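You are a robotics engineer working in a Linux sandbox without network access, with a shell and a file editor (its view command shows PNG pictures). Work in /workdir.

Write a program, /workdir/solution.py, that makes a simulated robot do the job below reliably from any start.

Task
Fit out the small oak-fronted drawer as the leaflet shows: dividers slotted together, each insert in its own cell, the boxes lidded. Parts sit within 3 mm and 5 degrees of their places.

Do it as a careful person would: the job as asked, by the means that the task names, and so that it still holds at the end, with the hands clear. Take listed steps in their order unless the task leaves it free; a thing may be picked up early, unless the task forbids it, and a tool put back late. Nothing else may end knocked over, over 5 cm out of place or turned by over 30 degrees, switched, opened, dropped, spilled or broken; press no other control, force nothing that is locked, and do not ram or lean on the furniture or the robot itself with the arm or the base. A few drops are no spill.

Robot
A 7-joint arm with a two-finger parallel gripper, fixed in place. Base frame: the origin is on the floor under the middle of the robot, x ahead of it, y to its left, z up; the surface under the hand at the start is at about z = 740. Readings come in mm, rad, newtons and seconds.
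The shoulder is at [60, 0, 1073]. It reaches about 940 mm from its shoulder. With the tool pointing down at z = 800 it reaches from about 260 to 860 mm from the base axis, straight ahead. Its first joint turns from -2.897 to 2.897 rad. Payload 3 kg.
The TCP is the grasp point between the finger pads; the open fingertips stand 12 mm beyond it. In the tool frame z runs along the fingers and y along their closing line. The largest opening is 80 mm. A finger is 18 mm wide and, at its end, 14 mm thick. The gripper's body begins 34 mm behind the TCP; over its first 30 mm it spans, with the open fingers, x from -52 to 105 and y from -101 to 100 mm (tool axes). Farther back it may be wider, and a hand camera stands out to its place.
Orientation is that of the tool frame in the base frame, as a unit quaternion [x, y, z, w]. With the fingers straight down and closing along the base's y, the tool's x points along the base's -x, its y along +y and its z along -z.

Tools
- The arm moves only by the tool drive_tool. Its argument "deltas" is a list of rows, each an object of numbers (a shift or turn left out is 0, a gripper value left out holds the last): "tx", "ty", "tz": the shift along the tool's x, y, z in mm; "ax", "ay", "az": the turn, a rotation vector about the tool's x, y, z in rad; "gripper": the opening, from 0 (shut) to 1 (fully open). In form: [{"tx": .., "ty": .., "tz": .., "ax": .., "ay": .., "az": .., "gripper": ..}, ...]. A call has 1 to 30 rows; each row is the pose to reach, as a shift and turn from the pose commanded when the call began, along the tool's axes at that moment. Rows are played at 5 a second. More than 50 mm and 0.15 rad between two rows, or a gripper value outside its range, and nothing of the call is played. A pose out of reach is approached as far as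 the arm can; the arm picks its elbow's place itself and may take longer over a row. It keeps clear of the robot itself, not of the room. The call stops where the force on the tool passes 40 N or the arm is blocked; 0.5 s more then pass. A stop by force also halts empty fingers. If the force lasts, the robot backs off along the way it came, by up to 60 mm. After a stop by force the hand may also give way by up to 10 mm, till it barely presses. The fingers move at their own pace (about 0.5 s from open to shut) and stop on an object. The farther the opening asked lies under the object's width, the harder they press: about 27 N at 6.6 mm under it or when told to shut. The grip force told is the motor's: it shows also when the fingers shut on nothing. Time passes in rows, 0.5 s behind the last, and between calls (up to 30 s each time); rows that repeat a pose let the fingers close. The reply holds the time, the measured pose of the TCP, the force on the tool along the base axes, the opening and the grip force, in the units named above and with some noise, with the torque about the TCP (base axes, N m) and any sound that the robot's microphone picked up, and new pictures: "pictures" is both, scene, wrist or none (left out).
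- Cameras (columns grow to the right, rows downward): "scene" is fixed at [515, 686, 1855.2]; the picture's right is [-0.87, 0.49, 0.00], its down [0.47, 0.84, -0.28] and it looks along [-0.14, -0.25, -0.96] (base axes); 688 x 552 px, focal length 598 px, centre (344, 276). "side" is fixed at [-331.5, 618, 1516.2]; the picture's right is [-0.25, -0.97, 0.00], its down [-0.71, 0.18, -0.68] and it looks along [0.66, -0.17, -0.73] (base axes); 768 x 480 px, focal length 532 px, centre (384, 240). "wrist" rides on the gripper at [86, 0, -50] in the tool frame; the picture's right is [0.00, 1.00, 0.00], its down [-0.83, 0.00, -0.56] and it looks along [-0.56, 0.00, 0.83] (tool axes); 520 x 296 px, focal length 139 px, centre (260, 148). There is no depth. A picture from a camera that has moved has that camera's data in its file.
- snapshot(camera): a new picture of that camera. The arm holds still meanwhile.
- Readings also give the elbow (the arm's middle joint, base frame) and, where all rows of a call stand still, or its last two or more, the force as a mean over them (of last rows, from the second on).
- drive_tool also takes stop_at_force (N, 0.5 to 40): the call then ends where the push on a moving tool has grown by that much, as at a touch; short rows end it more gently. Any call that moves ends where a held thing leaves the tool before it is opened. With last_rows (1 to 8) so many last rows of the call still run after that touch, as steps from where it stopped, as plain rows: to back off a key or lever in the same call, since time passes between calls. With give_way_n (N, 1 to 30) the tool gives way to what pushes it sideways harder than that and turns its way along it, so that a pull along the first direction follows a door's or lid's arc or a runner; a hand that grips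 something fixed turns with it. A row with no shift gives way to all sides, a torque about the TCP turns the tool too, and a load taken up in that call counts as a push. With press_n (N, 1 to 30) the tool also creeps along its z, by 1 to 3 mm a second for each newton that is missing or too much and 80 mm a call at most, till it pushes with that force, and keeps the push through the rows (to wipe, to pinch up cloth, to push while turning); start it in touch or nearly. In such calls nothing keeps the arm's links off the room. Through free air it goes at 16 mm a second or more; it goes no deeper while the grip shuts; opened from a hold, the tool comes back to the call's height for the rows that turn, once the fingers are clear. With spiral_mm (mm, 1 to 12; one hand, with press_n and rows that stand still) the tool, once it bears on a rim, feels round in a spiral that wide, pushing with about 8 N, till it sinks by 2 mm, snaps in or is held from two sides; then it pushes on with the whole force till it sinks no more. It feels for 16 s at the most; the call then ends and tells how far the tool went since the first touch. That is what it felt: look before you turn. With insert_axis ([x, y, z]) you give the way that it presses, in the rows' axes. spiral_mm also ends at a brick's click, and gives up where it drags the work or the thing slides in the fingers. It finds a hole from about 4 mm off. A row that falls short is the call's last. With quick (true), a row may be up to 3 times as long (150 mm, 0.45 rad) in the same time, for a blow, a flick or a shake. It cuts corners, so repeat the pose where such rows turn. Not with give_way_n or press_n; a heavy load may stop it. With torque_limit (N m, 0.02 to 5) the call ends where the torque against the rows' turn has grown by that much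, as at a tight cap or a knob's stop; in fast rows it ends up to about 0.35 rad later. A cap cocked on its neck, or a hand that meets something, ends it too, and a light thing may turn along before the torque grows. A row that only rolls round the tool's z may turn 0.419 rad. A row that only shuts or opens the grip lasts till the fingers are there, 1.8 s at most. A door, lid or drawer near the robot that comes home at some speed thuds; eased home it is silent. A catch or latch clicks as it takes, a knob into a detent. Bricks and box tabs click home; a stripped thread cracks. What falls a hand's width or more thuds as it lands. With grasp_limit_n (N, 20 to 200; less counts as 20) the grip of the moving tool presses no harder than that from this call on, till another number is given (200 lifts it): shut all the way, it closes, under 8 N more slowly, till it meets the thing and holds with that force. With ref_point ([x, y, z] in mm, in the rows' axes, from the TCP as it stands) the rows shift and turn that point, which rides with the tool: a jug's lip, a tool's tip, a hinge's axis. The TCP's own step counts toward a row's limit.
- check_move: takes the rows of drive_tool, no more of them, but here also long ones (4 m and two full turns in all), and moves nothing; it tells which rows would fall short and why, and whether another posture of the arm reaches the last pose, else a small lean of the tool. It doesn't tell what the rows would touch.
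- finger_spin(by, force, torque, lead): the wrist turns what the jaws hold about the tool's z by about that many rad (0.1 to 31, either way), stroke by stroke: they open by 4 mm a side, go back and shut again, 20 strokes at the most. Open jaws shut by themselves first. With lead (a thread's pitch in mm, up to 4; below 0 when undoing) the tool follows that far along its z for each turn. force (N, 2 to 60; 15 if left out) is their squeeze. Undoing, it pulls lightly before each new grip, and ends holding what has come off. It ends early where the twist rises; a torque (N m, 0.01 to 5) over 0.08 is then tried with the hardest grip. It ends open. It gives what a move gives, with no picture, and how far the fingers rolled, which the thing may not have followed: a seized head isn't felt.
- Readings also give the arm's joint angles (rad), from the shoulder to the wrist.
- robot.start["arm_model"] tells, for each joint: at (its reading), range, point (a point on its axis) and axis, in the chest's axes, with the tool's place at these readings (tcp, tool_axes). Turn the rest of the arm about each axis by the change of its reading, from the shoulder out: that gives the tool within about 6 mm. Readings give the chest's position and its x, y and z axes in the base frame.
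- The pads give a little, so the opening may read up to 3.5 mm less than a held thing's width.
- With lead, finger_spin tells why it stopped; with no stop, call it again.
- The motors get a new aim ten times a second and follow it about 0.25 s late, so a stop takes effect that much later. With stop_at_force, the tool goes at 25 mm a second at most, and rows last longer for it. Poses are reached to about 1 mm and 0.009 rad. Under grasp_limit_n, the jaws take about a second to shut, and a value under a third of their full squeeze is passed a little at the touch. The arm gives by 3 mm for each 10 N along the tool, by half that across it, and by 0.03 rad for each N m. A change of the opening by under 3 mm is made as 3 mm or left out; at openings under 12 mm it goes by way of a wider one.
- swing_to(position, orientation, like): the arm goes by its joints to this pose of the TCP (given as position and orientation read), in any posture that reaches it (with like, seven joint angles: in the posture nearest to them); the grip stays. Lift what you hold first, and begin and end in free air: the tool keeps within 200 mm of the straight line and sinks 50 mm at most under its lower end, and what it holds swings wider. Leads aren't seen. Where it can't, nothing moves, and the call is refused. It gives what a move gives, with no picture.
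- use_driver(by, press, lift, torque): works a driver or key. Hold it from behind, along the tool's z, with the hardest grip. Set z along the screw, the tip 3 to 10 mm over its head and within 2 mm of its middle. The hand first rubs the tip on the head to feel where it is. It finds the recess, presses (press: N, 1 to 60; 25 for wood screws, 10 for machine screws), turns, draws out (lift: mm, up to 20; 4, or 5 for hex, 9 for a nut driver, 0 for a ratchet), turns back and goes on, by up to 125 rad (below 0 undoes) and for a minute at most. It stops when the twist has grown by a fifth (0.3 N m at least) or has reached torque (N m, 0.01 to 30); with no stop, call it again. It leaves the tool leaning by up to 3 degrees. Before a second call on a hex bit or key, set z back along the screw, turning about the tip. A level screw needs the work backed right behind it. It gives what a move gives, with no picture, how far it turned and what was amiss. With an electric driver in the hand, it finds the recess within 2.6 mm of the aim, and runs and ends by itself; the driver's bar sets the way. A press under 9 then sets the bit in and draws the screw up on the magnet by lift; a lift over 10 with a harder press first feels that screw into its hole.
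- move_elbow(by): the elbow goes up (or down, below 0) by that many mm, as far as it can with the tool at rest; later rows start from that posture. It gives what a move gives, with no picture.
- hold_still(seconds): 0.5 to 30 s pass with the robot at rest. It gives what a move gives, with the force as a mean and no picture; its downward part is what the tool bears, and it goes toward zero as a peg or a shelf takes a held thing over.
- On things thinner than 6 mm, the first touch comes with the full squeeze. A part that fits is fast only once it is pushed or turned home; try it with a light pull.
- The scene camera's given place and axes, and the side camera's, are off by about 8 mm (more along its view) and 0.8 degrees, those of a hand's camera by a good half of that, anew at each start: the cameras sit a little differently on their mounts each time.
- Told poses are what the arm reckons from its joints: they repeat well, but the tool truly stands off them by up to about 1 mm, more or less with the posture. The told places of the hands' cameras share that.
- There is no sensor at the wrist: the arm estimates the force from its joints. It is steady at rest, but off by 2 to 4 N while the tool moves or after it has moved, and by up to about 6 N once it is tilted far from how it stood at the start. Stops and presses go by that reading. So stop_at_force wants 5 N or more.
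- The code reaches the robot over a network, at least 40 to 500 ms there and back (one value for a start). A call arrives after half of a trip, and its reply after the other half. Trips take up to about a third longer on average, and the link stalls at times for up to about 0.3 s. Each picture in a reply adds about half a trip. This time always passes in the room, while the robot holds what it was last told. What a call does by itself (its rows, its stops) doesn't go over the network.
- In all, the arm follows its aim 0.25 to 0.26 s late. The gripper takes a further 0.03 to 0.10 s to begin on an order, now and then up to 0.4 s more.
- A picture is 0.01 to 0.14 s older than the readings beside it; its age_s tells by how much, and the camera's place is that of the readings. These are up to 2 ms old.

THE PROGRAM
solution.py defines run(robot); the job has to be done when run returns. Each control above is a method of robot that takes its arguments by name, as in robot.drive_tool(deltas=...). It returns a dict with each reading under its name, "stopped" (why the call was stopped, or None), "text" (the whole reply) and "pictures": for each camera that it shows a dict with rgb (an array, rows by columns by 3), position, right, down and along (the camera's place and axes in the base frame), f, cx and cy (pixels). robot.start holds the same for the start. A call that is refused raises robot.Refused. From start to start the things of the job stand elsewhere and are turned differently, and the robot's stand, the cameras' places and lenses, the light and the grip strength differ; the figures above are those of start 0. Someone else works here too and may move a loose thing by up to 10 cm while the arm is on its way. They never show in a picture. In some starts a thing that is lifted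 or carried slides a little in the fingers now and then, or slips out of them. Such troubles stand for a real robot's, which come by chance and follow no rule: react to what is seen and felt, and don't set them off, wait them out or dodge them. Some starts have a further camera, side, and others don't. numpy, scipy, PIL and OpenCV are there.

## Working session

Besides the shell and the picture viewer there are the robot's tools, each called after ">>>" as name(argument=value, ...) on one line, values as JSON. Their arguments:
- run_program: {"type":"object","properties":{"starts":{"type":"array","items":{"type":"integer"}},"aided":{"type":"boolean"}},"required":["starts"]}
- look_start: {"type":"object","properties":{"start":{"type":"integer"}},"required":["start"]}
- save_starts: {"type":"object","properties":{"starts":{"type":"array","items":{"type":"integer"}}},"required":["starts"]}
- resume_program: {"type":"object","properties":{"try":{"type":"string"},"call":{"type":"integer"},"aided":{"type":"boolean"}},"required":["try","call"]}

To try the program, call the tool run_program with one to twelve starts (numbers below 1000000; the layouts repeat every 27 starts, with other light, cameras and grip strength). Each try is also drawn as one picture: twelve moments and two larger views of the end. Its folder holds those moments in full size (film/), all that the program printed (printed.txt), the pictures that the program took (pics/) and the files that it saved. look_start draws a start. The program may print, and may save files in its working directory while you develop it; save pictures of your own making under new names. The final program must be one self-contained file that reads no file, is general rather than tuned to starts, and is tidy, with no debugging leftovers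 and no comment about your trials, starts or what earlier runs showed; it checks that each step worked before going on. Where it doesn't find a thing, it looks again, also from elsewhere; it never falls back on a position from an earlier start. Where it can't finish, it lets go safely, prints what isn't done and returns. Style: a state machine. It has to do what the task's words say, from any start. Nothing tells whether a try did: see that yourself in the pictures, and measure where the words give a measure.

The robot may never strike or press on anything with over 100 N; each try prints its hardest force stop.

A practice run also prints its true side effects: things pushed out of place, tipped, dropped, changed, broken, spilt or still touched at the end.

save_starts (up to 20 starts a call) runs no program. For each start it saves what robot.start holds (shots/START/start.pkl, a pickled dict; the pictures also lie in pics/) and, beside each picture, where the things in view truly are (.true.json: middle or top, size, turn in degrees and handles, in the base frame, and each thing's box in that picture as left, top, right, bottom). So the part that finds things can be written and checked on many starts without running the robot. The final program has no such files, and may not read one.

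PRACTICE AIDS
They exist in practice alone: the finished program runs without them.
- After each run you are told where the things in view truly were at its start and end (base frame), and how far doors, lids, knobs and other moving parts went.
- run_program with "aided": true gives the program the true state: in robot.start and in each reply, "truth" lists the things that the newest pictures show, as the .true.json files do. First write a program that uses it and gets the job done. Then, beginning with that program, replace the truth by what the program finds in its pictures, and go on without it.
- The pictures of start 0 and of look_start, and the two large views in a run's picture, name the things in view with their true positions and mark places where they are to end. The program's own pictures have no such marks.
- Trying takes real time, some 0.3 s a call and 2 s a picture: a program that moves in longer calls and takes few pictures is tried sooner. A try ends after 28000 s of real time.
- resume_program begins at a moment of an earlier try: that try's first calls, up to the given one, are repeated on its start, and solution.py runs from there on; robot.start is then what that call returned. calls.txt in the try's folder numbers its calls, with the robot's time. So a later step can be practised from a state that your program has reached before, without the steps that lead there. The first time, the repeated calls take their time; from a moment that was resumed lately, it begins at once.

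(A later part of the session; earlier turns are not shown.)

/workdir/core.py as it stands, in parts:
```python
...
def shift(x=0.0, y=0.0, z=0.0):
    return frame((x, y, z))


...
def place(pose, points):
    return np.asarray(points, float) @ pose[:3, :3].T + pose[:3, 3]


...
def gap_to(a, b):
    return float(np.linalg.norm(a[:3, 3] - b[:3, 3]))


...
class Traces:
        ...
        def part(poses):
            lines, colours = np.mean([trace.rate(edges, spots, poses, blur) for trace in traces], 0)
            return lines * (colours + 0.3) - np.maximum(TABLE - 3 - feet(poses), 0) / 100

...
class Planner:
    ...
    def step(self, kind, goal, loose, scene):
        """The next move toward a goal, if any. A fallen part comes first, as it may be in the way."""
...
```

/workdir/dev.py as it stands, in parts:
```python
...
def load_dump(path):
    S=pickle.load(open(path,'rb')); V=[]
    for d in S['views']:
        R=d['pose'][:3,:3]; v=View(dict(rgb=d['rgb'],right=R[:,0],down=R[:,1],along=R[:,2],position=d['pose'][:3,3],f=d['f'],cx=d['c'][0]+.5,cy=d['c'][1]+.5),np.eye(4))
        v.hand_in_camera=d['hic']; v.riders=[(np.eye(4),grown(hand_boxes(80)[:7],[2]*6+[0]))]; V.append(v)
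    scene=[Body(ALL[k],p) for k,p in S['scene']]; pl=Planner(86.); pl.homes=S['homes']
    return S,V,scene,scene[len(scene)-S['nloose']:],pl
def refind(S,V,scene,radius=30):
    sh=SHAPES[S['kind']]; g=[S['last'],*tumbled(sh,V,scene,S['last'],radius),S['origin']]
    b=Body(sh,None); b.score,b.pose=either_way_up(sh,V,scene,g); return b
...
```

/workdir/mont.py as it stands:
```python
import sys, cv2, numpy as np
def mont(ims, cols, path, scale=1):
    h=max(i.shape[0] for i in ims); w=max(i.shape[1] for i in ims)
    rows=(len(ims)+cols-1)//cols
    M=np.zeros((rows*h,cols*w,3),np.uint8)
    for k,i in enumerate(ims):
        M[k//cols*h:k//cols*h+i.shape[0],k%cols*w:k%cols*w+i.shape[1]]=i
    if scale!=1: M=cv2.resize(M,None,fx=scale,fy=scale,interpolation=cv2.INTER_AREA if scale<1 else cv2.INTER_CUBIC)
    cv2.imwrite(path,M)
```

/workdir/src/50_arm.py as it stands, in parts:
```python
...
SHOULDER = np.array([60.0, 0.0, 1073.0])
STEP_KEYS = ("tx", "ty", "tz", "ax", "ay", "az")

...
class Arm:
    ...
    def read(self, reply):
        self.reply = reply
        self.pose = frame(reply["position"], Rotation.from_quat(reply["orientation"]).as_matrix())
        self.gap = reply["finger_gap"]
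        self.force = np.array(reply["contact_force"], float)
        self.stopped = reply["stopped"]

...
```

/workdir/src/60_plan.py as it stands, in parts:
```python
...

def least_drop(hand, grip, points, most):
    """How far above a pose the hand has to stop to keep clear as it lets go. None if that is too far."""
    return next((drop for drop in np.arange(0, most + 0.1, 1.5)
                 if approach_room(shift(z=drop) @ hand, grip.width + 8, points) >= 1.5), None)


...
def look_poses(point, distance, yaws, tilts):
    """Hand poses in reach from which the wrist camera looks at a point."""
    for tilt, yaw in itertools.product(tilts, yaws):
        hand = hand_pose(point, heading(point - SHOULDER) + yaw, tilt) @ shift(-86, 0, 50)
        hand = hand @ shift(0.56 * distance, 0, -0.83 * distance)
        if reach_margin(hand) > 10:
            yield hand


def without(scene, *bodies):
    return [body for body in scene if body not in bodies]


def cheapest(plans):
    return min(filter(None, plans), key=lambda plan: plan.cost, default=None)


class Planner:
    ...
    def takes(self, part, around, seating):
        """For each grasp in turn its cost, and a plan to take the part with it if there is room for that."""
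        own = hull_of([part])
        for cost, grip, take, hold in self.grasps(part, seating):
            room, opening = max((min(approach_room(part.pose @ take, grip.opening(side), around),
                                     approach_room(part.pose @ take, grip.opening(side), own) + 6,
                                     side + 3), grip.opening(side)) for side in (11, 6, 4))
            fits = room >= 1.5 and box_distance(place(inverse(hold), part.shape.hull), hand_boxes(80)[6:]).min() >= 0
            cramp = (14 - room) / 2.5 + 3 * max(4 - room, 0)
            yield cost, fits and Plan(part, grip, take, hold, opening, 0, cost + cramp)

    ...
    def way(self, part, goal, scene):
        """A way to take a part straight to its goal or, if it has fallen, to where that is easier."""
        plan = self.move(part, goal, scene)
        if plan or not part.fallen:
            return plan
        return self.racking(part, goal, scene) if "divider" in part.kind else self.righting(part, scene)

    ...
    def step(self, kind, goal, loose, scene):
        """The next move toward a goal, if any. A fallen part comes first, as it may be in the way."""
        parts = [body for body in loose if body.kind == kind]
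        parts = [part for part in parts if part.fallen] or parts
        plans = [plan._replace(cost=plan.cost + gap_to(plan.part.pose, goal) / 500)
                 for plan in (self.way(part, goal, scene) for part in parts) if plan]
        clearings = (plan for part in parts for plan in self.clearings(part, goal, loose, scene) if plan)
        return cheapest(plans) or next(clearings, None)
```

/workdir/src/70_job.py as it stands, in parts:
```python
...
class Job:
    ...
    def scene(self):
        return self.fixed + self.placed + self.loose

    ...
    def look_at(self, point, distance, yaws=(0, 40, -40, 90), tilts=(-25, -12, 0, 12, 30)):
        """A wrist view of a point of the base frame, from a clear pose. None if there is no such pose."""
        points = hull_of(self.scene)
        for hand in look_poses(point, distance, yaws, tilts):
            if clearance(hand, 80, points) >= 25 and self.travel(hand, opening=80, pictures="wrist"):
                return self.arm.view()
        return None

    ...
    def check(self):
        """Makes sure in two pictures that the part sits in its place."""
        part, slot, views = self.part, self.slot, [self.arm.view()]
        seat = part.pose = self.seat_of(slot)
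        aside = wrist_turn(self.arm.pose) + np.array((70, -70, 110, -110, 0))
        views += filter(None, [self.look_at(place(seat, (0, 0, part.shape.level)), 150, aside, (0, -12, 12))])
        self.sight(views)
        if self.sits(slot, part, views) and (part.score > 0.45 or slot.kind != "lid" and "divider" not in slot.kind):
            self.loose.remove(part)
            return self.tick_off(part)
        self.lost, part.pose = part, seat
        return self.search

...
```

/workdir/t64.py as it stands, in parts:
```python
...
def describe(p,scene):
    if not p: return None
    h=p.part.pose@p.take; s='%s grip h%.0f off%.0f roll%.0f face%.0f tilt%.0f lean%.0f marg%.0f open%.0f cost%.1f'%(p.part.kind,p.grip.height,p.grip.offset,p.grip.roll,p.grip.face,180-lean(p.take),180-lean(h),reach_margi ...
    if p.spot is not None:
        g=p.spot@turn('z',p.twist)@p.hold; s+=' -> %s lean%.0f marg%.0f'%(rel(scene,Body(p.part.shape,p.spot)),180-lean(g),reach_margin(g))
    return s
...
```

```bash
cd /workdir && n=$(grep -n "Placed the block at (33" runs/038_start231/dbg.txt | cut -d: -f1); tail -n +$n runs/038_start231/dbg.txt | grep -v "^STATE" | cut -c1-230 | head -60
```

```text
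PRINT Placed the block at (33, 66).
plan cup at (-99, 66) [922.72 212.67 740.  ]   [80.0, 30.0, 12.9] lean 38.0 (0.0, 0.0, 0.0) 0.0 margin 7.56
approach cup True 0.57 0.66 [ -0.07  -1.14   0.     0.     0.   -34.09]
  pic 80
grasp 0.32 [ 0.35  0.18 -1.06  5.    0.67  0.59]
gap 58.0 [-0.7  1.4  0.5] 30.8
!! call 283 stopped in row 4: the held thing left the tool; the commanded pose is now the measured one [] [919.7, 213.7, 926.5] 0.0
SLIP cup [ -2.59   1.88 110.91] [397.84 144.39 111.12]
  dump 81
MOUTH [-1.1, -1.1] [-0.8 -0.6  0. ]
sits cup at (-99, 66) 2 False 0.1 [-0.  0. -0. -0.] 0.62 280.71 [  518.7   213.6    21.4   785.4 -1632.7  1510.4]
  pic 82
  pic 83
SEARCH 2 0.62 [996.7  266.65 769.  ] lean 90.47 [414.37 237.01  29.  ]
NO PLAN cup at (-99, 66)
survey 5 [('cu', 0.62, 1031.0, 293.0), ('cu', 0.75, 886.0, 348.0)]
NO PLAN cup at (-99, 66)
  dump 84
MOUTH [-1.1, -1.1] [-0.8  -0.6   0.01]
sits cup at (-99, 66) 2 False 0.1 [-0.  0. -0. -0.] 0.65 280.38 [  518.3   213.1    21.    776.3 -1628.1  1508.2]
  pic 85
  pic 86
SEARCH 2 0.65 [995.76 266.82 768.88] lean 90.15 [413.58 236.46  28.88]
NO PLAN cup at (-99, 66)
survey 5 [('cu', 0.65, 1030.0, 293.0), ('cu', 0.74, 886.0, 348.0)]
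NO PLAN cup at (-99, 66)
  dump 87
MOUTH [-1.1, -1.1] [-0.8  -0.6   0.01]
sits cup at (-99, 66) 2 False 0.1 [-0.  0. -0. -0.] 0.66 280.43 [  518.4   213.     21.5   778.5 -1629.3  1508.5]
  pic 88
  pic 89
SEARCH 2 0.66 [995.86 266.68 769.33] lean 90.23 [413.76 236.44  29.33]
NO PLAN cup at (-99, 66)
survey 5 [('cu', 0.66, 1030.0, 293.0), ('cu', 0.75, 886.0, 348.0)]
NO PLAN cup at (-99, 66)
  dump 90
MOUTH [-1.1, -1.1] [-0.8  -0.61  0.  ]
sits cup at (-99, 66) 2 False 0.1 [-0.  0. -0. -0.] 0.71 280.49 [  518.3   213.7    21.4   901.7  1711.8 -1803.8]
  pic 91
  pic 92
SEARCH 2 0.71 [996.25 267.18 769.21] lean 90.31 [413.67 237.07  29.21]
NO PLAN cup at (-99, 66)
survey 5 [('cu', 0.71, 1030.0, 293.0), ('cu', 0.71, 886.0, 348.0)]
PRINT Cannot go on: the cup at (-99, 66) was not found, reached or got in, in 8 tries
PRINT Not done: cup at (-99, 66); cup at (99, 66)
```

```bash
cd /workdir && grep -n -B7 -A3 "STATE back_off" runs/038_start222/dbg.txt | cut -c1-200 | head -40; echo; grep -n -B6 -A4 "!! call" runs/038_start230/dbg.txt | cut -c1-260 | head -50
```

```text
364-STATE choose 597.8 call 241
365-plan block at (33, 66) [155.16 381.57 740.  ]   [36.0, 270.0, 1.9] lean 0.0 (0.0, 0.0, 0.0) 0.0 margin 56.68
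366-STATE approach 597.8 call 241
367-approach block True 0.79 0.57 [ 0.25 -0.66  0.    0.    0.   -1.47]
368-STATE grasp 605.3 call 242
369-  pic 66
370-grasp 0.0 [ 0.4  -0.91 -0.3  -0.09 -3.11  1.6 ]
371:STATE back_off 609.9 call 245
372-STATE survey 612.6 call 247
373-survey 5 [('bl', 0.84, 155.0, 382.0), ('cu', 0.72, 619.0, 361.0), ('cu', 0.71, 731.0, 323.0)]
374-STATE choose 630.8 call 252
375-plan block at (33, 66) [155.13 381.56 740.  ]   [36.0, 270.0, 1.9] lean 0.0 (0.0, 0.0, 0.0) 0.0 margin 41.7
376-STATE approach 630.8 call 252
377-approach block True 0.79 0.66 [ 0.04 -0.6   0.    0.    0.   -3.47]
378-STATE grasp 645.4 call 254
379-  pic 67
380-grasp 0.0 [ 0.46 -0.7  -0.4  -1.11 -3.22  3.88]
381:STATE back_off 650.6 call 257
382-STATE survey 653.6 call 259
383-survey 5 [('bl', 0.83, 155.0, 382.0), ('cu', 0.73, 619.0, 361.0), ('cu', 0.71, 731.0, 323.0)]
384-STATE choose 672.4 call 264

84-push 2.5 1.13
85-turned 1.14 [-1.08 -0.14 -0.46 -1.3  -1.66 -1.4 ]
86-in hand 7.59 0.0 [ -0.    -0.01  -0.    -0.03 -23.93   0.98]
87-  pic 13
88-thread 0.81 [ 0.45 -0.1  -0.34  1.31 -1.66  1.4 ] 4.06
89-STATE seat 229.0 call 72
90:!! call 73 stopped in row 10: the force on the tool passed its limit at 40 N (the readings are from after the stop); the commanded pose is now the measured one [] [337.5, 457.1, 782.2] 5.4
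91-lower 2.86 [ 1.8  1.2 -0.7] stopped in row 10: the force on the tool
92-lower 2.86 [1.5 0.7 2.7] stopped in row 2: the force on the tool 
93-insert 0.86 drop 0.0 [1.5 0.7 2.7] 5.3
94-STATE check 237.1 call 77
```

```bash
cd /workdir && grep -h "!! call" runs/038_*/dbg.txt | cut -c1-210 | grep -v "left the tool" | head -20; echo; for s in 223 224 228 230; do grep -A3 "^plan box" runs/038_start$s/dbg.txt | grep -B2 -A1 "STATE choose" | cut -c1-200 | head -4; done; grep -h -B1 "STATE search" runs/038_start{226,227,229,232,221,230}/dbg.txt | cut -c1-100 | head -0; grep -h "^sits.* False" runs/038_start{226,227,229,232,221,230}/dbg.txt | cut -c1-170
```

```text
!! call 170 stopped in row 3: it sank and bears again, or is held from two sides; the commanded pose is now the measured one [] [269.3, 431.6, 822.3] 15.1
!! call 185 stopped in row 3: it sank and bears again, or is held from two sides; the commanded pose is now the measured one [] [360.2, 431.9, 822.7] 15.1
!! call 183 stopped in row 3: it sank and bears again, or is held from two sides; the commanded pose is now the measured one [] [408.0, 434.2, 822.6] 14.9
!! call 199 stopped in row 3: it sank and bears again, or is held from two sides; the commanded pose is now the measured one [] [504.2, 434.3, 822.7] 14.9
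!! call 186 stopped in row 3: it sank and bears again, or is held from two sides; the commanded pose is now the measured one [] [572.9, 291.1, 821.4] 14.8
!! call 201 stopped in row 3: it sank and bears again, or is held from two sides; the commanded pose is now the measured one [] [477.1, 382.1, 824.8] 15.0
!! call 176 stopped in row 3: it sank and bears again, or is held from two sides; the commanded pose is now the measured one [] [544.4, -135.1, 822.2] 14.9
!! call 186 stopped in row 3: it sank and bears again, or is held from two sides; the commanded pose is now the measured one [] [431.4, 431.7, 823.7] 14.6
!! call 73 stopped in row 10: the force on the tool passed its limit at 40 N (the readings are from after the stop); the commanded pose is now the measured one [] [337.5, 457.1, 782.2] 5.4

sits stand at (-99, -66) 1 False 0.14 [-0.07 -0.01  0.    1.51] 0.39 26.79 [  1.2   1.3  25.9  19.3 -12.3  -4.3]
sits stand at (-99, -66) 1 False 0.24 [-0.03 -1.21 -0.11 -8.27] 0.46 26.76 [  1.4   1.6  25.7  26.2 -11.7  -2.7]
sits stand at (-99, -66) 1 False 0.25 [-0.39 -0.42 -0.02 -2.74] 0.48 16.96 [  2.3   4.9  13.4  97.6 -27.1  -1.5]
sits stand at (-99, -66) 1 False 0.16 [-0.14 -0.15 -0.   -0.15] 0.38 26.56 [ 0.9  1.4 25.9 20.2 -1.5 -1.7]
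sits lid at (99, 0) 2 False 0.56 [-2.15  0.06 -0.37 -0.39] 0.69 4.35 [ -3.1   0.5  -0.8  28.3  91.7 -21.5]
sits block at (-33, 66) 5 False 0.05 [-0.07 -0.39  0.   -2.87] 0.76 140.61 [ 269.4  -80.3   -7.9   -0.4    3.2 1116.9]
```

```bash
cd /workdir && rm -f v/a.png && python - <<'E'
import cv2,glob,numpy as np
fs=sorted(glob.glob('runs/038_start222/ov06[5-9]*'))+sorted(glob.glob('runs/038_start222/ov070*'));print(fs)
ims=[cv2.imread(f) for f in fs if 'grasp' in f]
print([i.shape for i in ims])
h=330; cv2.imwrite('v/a.png',np.hstack([cv2.resize(i,(int(i.shape[1]*h/i.shape[0]),h)) for i in ims]))
E
grep -n "^grasp" runs/038_start*/dbg.txt | awk '{ if ($2<0.3) print $1,$2 }' | tr '\n' ' '
```

```text
['runs/038_start222/ov065_sits.jpg', 'runs/038_start222/ov066_grasp.jpg', 'runs/038_start222/ov067_grasp.jpg', 'runs/038_start222/ov068_grasp.jpg', 'runs/038_start222/ov069_hand.jpg', 'runs/038_start222/ov070_sight.jpg']
[(592, 1040, 3), (592, 1040, 3), (592, 1040, 3)]
runs/038_start222/dbg.txt:370:grasp 0.0 runs/038_start222/dbg.txt:380:grasp 0.0 runs/038_start226/dbg.txt:295:grasp 0.29 runs/038_start230/dbg.txt:259:grasp 0.26 
```

View /workdir/v/a.png

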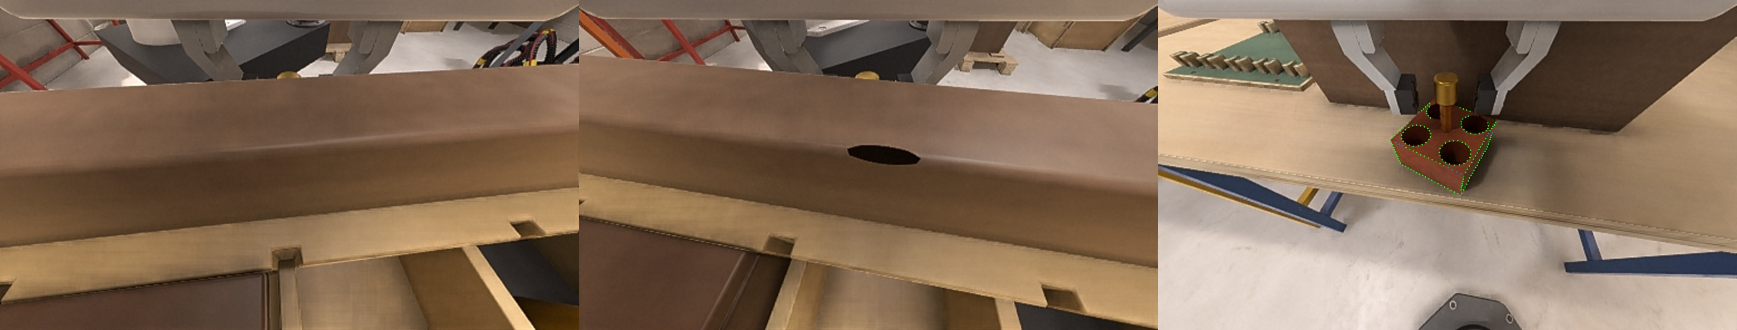

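```bash
cd /workdir && cp -r src src038 && python - <<'E'
def sub(f,a,b):
    s=open(f).read(); assert s.count(a)==1,(f,a,s.count(a)); open(f,'w').write(s.replace(a,b))
P='src/60_plan.py'
sub(P,'''def least_drop(hand''','''def blind(hand, target, points):
    """Whether any of the points stands between the wrist camera and a target."""
    line = np.linspace(place(hand, EYE), target, 16)[:-4]
    near = points[np.linalg.norm(points - target, axis=1) < np.linalg.norm(line[0] - target)]
    return bool((np.linalg.norm(near[:, None] - line, axis=2) < 7).any())


def least_drop(hand''')
sub(P,'''            cramp = (14 - room) / 2.5 + 3 * max(4 - room, 0)
''','''            cramp = (14 - room) / 2.5 + 3 * max(4 - room, 0) + 6 * blind(part.pose @ take, part.middle, around)
''')
sub(P,'''@ shift(-86, 0, 50)
''','''@ shift(*-EYE)
''')
sub('src/50_arm.py','''STEP_KEYS =''','''EYE = np.array([86.0, 0.0, -50.0])  # the wrist camera's rough place in the tool frame
STEP_KEYS =''')
sub(P,'''        parts = [body for body in loose if body.kind == kind]
        parts = [part for part in parts if part.fallen] or parts
        plans = [plan._replace(cost=plan.cost + gap_to(plan.part.pose, goal) / 500)
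                 for plan in (self.way(part, goal, scene) for part in parts) if plan]
        clearings = (plan for part in parts for plan in self.clearings(part, goal, loose, scene) if plan)
        return cheapest(plans) or next(clearings, None)
''','''        fallen = [body for body in loose if body.kind == kind and body.fallen]
        standing = [body for body in without(loose, *fallen) if body.kind == kind]
        at_drawer = any(gap_to(part.pose, scene[0].pose) < 300 for part in fallen)
        for parts in (fallen, [] if at_drawer else standing):
            plans = [plan._replace(cost=plan.cost + gap_to(plan.part.pose, goal) / 500)
                     for plan in (self.way(part, goal, scene) for part in parts) if plan]
            clearings = (plan for part in parts for plan in self.clearings(part, goal, loose, scene) if plan)
            chosen = cheapest(plans) or next(clearings, None)
            if chosen:
                return chosen
        return None
''')
sub('src/70_job.py','''        views += filter(None, [self.look_at(place(seat, (0, 0, part.shape.level)), 150, aside, (0, -12, 12))])
''','''        top, tilts = place(seat, (0, 0, part.shape.level)), (0, -12, 12)
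        views += filter(None, [self.look_at(top, 150, aside, tilts) or self.look_at(top, 200, aside, tilts)])
''')
E
./build.sh && ./final.sh; cat t64.py; ls runs/0[23]*/search*.pkl | wc -l
```

```text
1994 final.py
from dev import *
import time
F=pickle.load(open('found.pkl','rb'))
def describe(p,scene):
    if not p: return None
    h=p.part.pose@p.take; s='%s grip h%.0f off%.0f roll%.0f face%.0f tilt%.0f lean%.0f marg%.0f open%.0f cost%.1f'%(p.part.kind,p.grip.height,p.grip.offset,p.grip.roll,p.grip.face,180-lean(p.take),180-lean(h),reach_margin(h),p.opening,p.cost)
    if p.spot is not None:
        g=p.spot@turn('z',p.twist)@p.hold; s+=' -> %s lean%.0f marg%.0f'%(rel(scene,Body(p.part.shape,p.spot)),180-lean(g),reach_margin(g))
    return s
if __name__=='__main__':
  for f in F:
    S,V,scene,loose,pl=load_dump(f'runs/{f}.pkl'); b=Body(SHAPES[S['kind']],F[f]); t=time.time()
    print(f,describe(pl.step(b.kind,S['seat'],loose+[b],scene+[b]),scene),round(time.time()-t))
  S,V,scene,loose,pl=load_dump('runs/030_start218/search119.pkl')
  for r in (30,110):
    b=refind(S,V,scene,r); print(b.score,place(b.pose,b.shape.middle),b.pose[:3,2])
  t=time.time(); print(describe(pl.step(b.kind,S['seat'],loose+[b],scene+[b]),scene),round(time.time()-t))
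113
```

```bash
cd /workdir && timeout 400 python t64.py 2>&1 | cut -c1-200; cat > t71.py <<'E'
from dev import *
from t64 import describe
S,V,scene,loose,pl=load_dump('runs/038_start231/search081.pkl')
b=refind(S,V,scene); print(b.score,b.middle, describe(pl.step('cup',S['seat'],loose+[b],scene+[b]),scene))
E
python t71.py
```

```text
030_start202/search008 long divider grip h10 off116 roll0 face-90 tilt90 lean1 marg30 open48 cost17.9 -> ('long ', array([-152., -121.,   98.]), -35, 90) lean0 marg86 12
030_start220/search009 long divider grip h15 off0 roll0 face0 tilt101 lean12 marg127 open0 cost0.0 -> ('long ', array([-172.,   44.,    4.]), 87, 89) lean12 marg128 18
030_start216/search083 cup grip h73 off0 roll0 face0 tilt0 lean0 marg139 open80 cost0.1 -> ('cup', array([200.,  86.,  43.]), 46, 0) lean0 marg141 11
030_start217/search018 short divider grip h10 off-45 roll0 face90 tilt90 lean7 marg62 open62 cost14.7 -> ('short', array([ 152., -121.,   98.]), 60, 90) lean0 marg80 9
0.5263988824430924 [739.24 108.12 768.92] [ 0.87 -0.5   0.01]
0.5265862389774276 [739.22 108.13 768.9 ] [ 0.87 -0.5   0.01]
cup grip h72 off0 roll0 face0 tilt70 lean20 marg40 open80 cost16.3 -> ('cup', array([389.,  38.,  51.]), 159, 27) lean43 marg29 0
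0.7076480570097188 [997.56 267.58 769.13] cup grip h75 off0 roll0 face0 tilt38 lean38 marg3 open80 cost12.4 -> ('cup', array([215., 110.,  43.]), 42, 0) lean38 marg94
```

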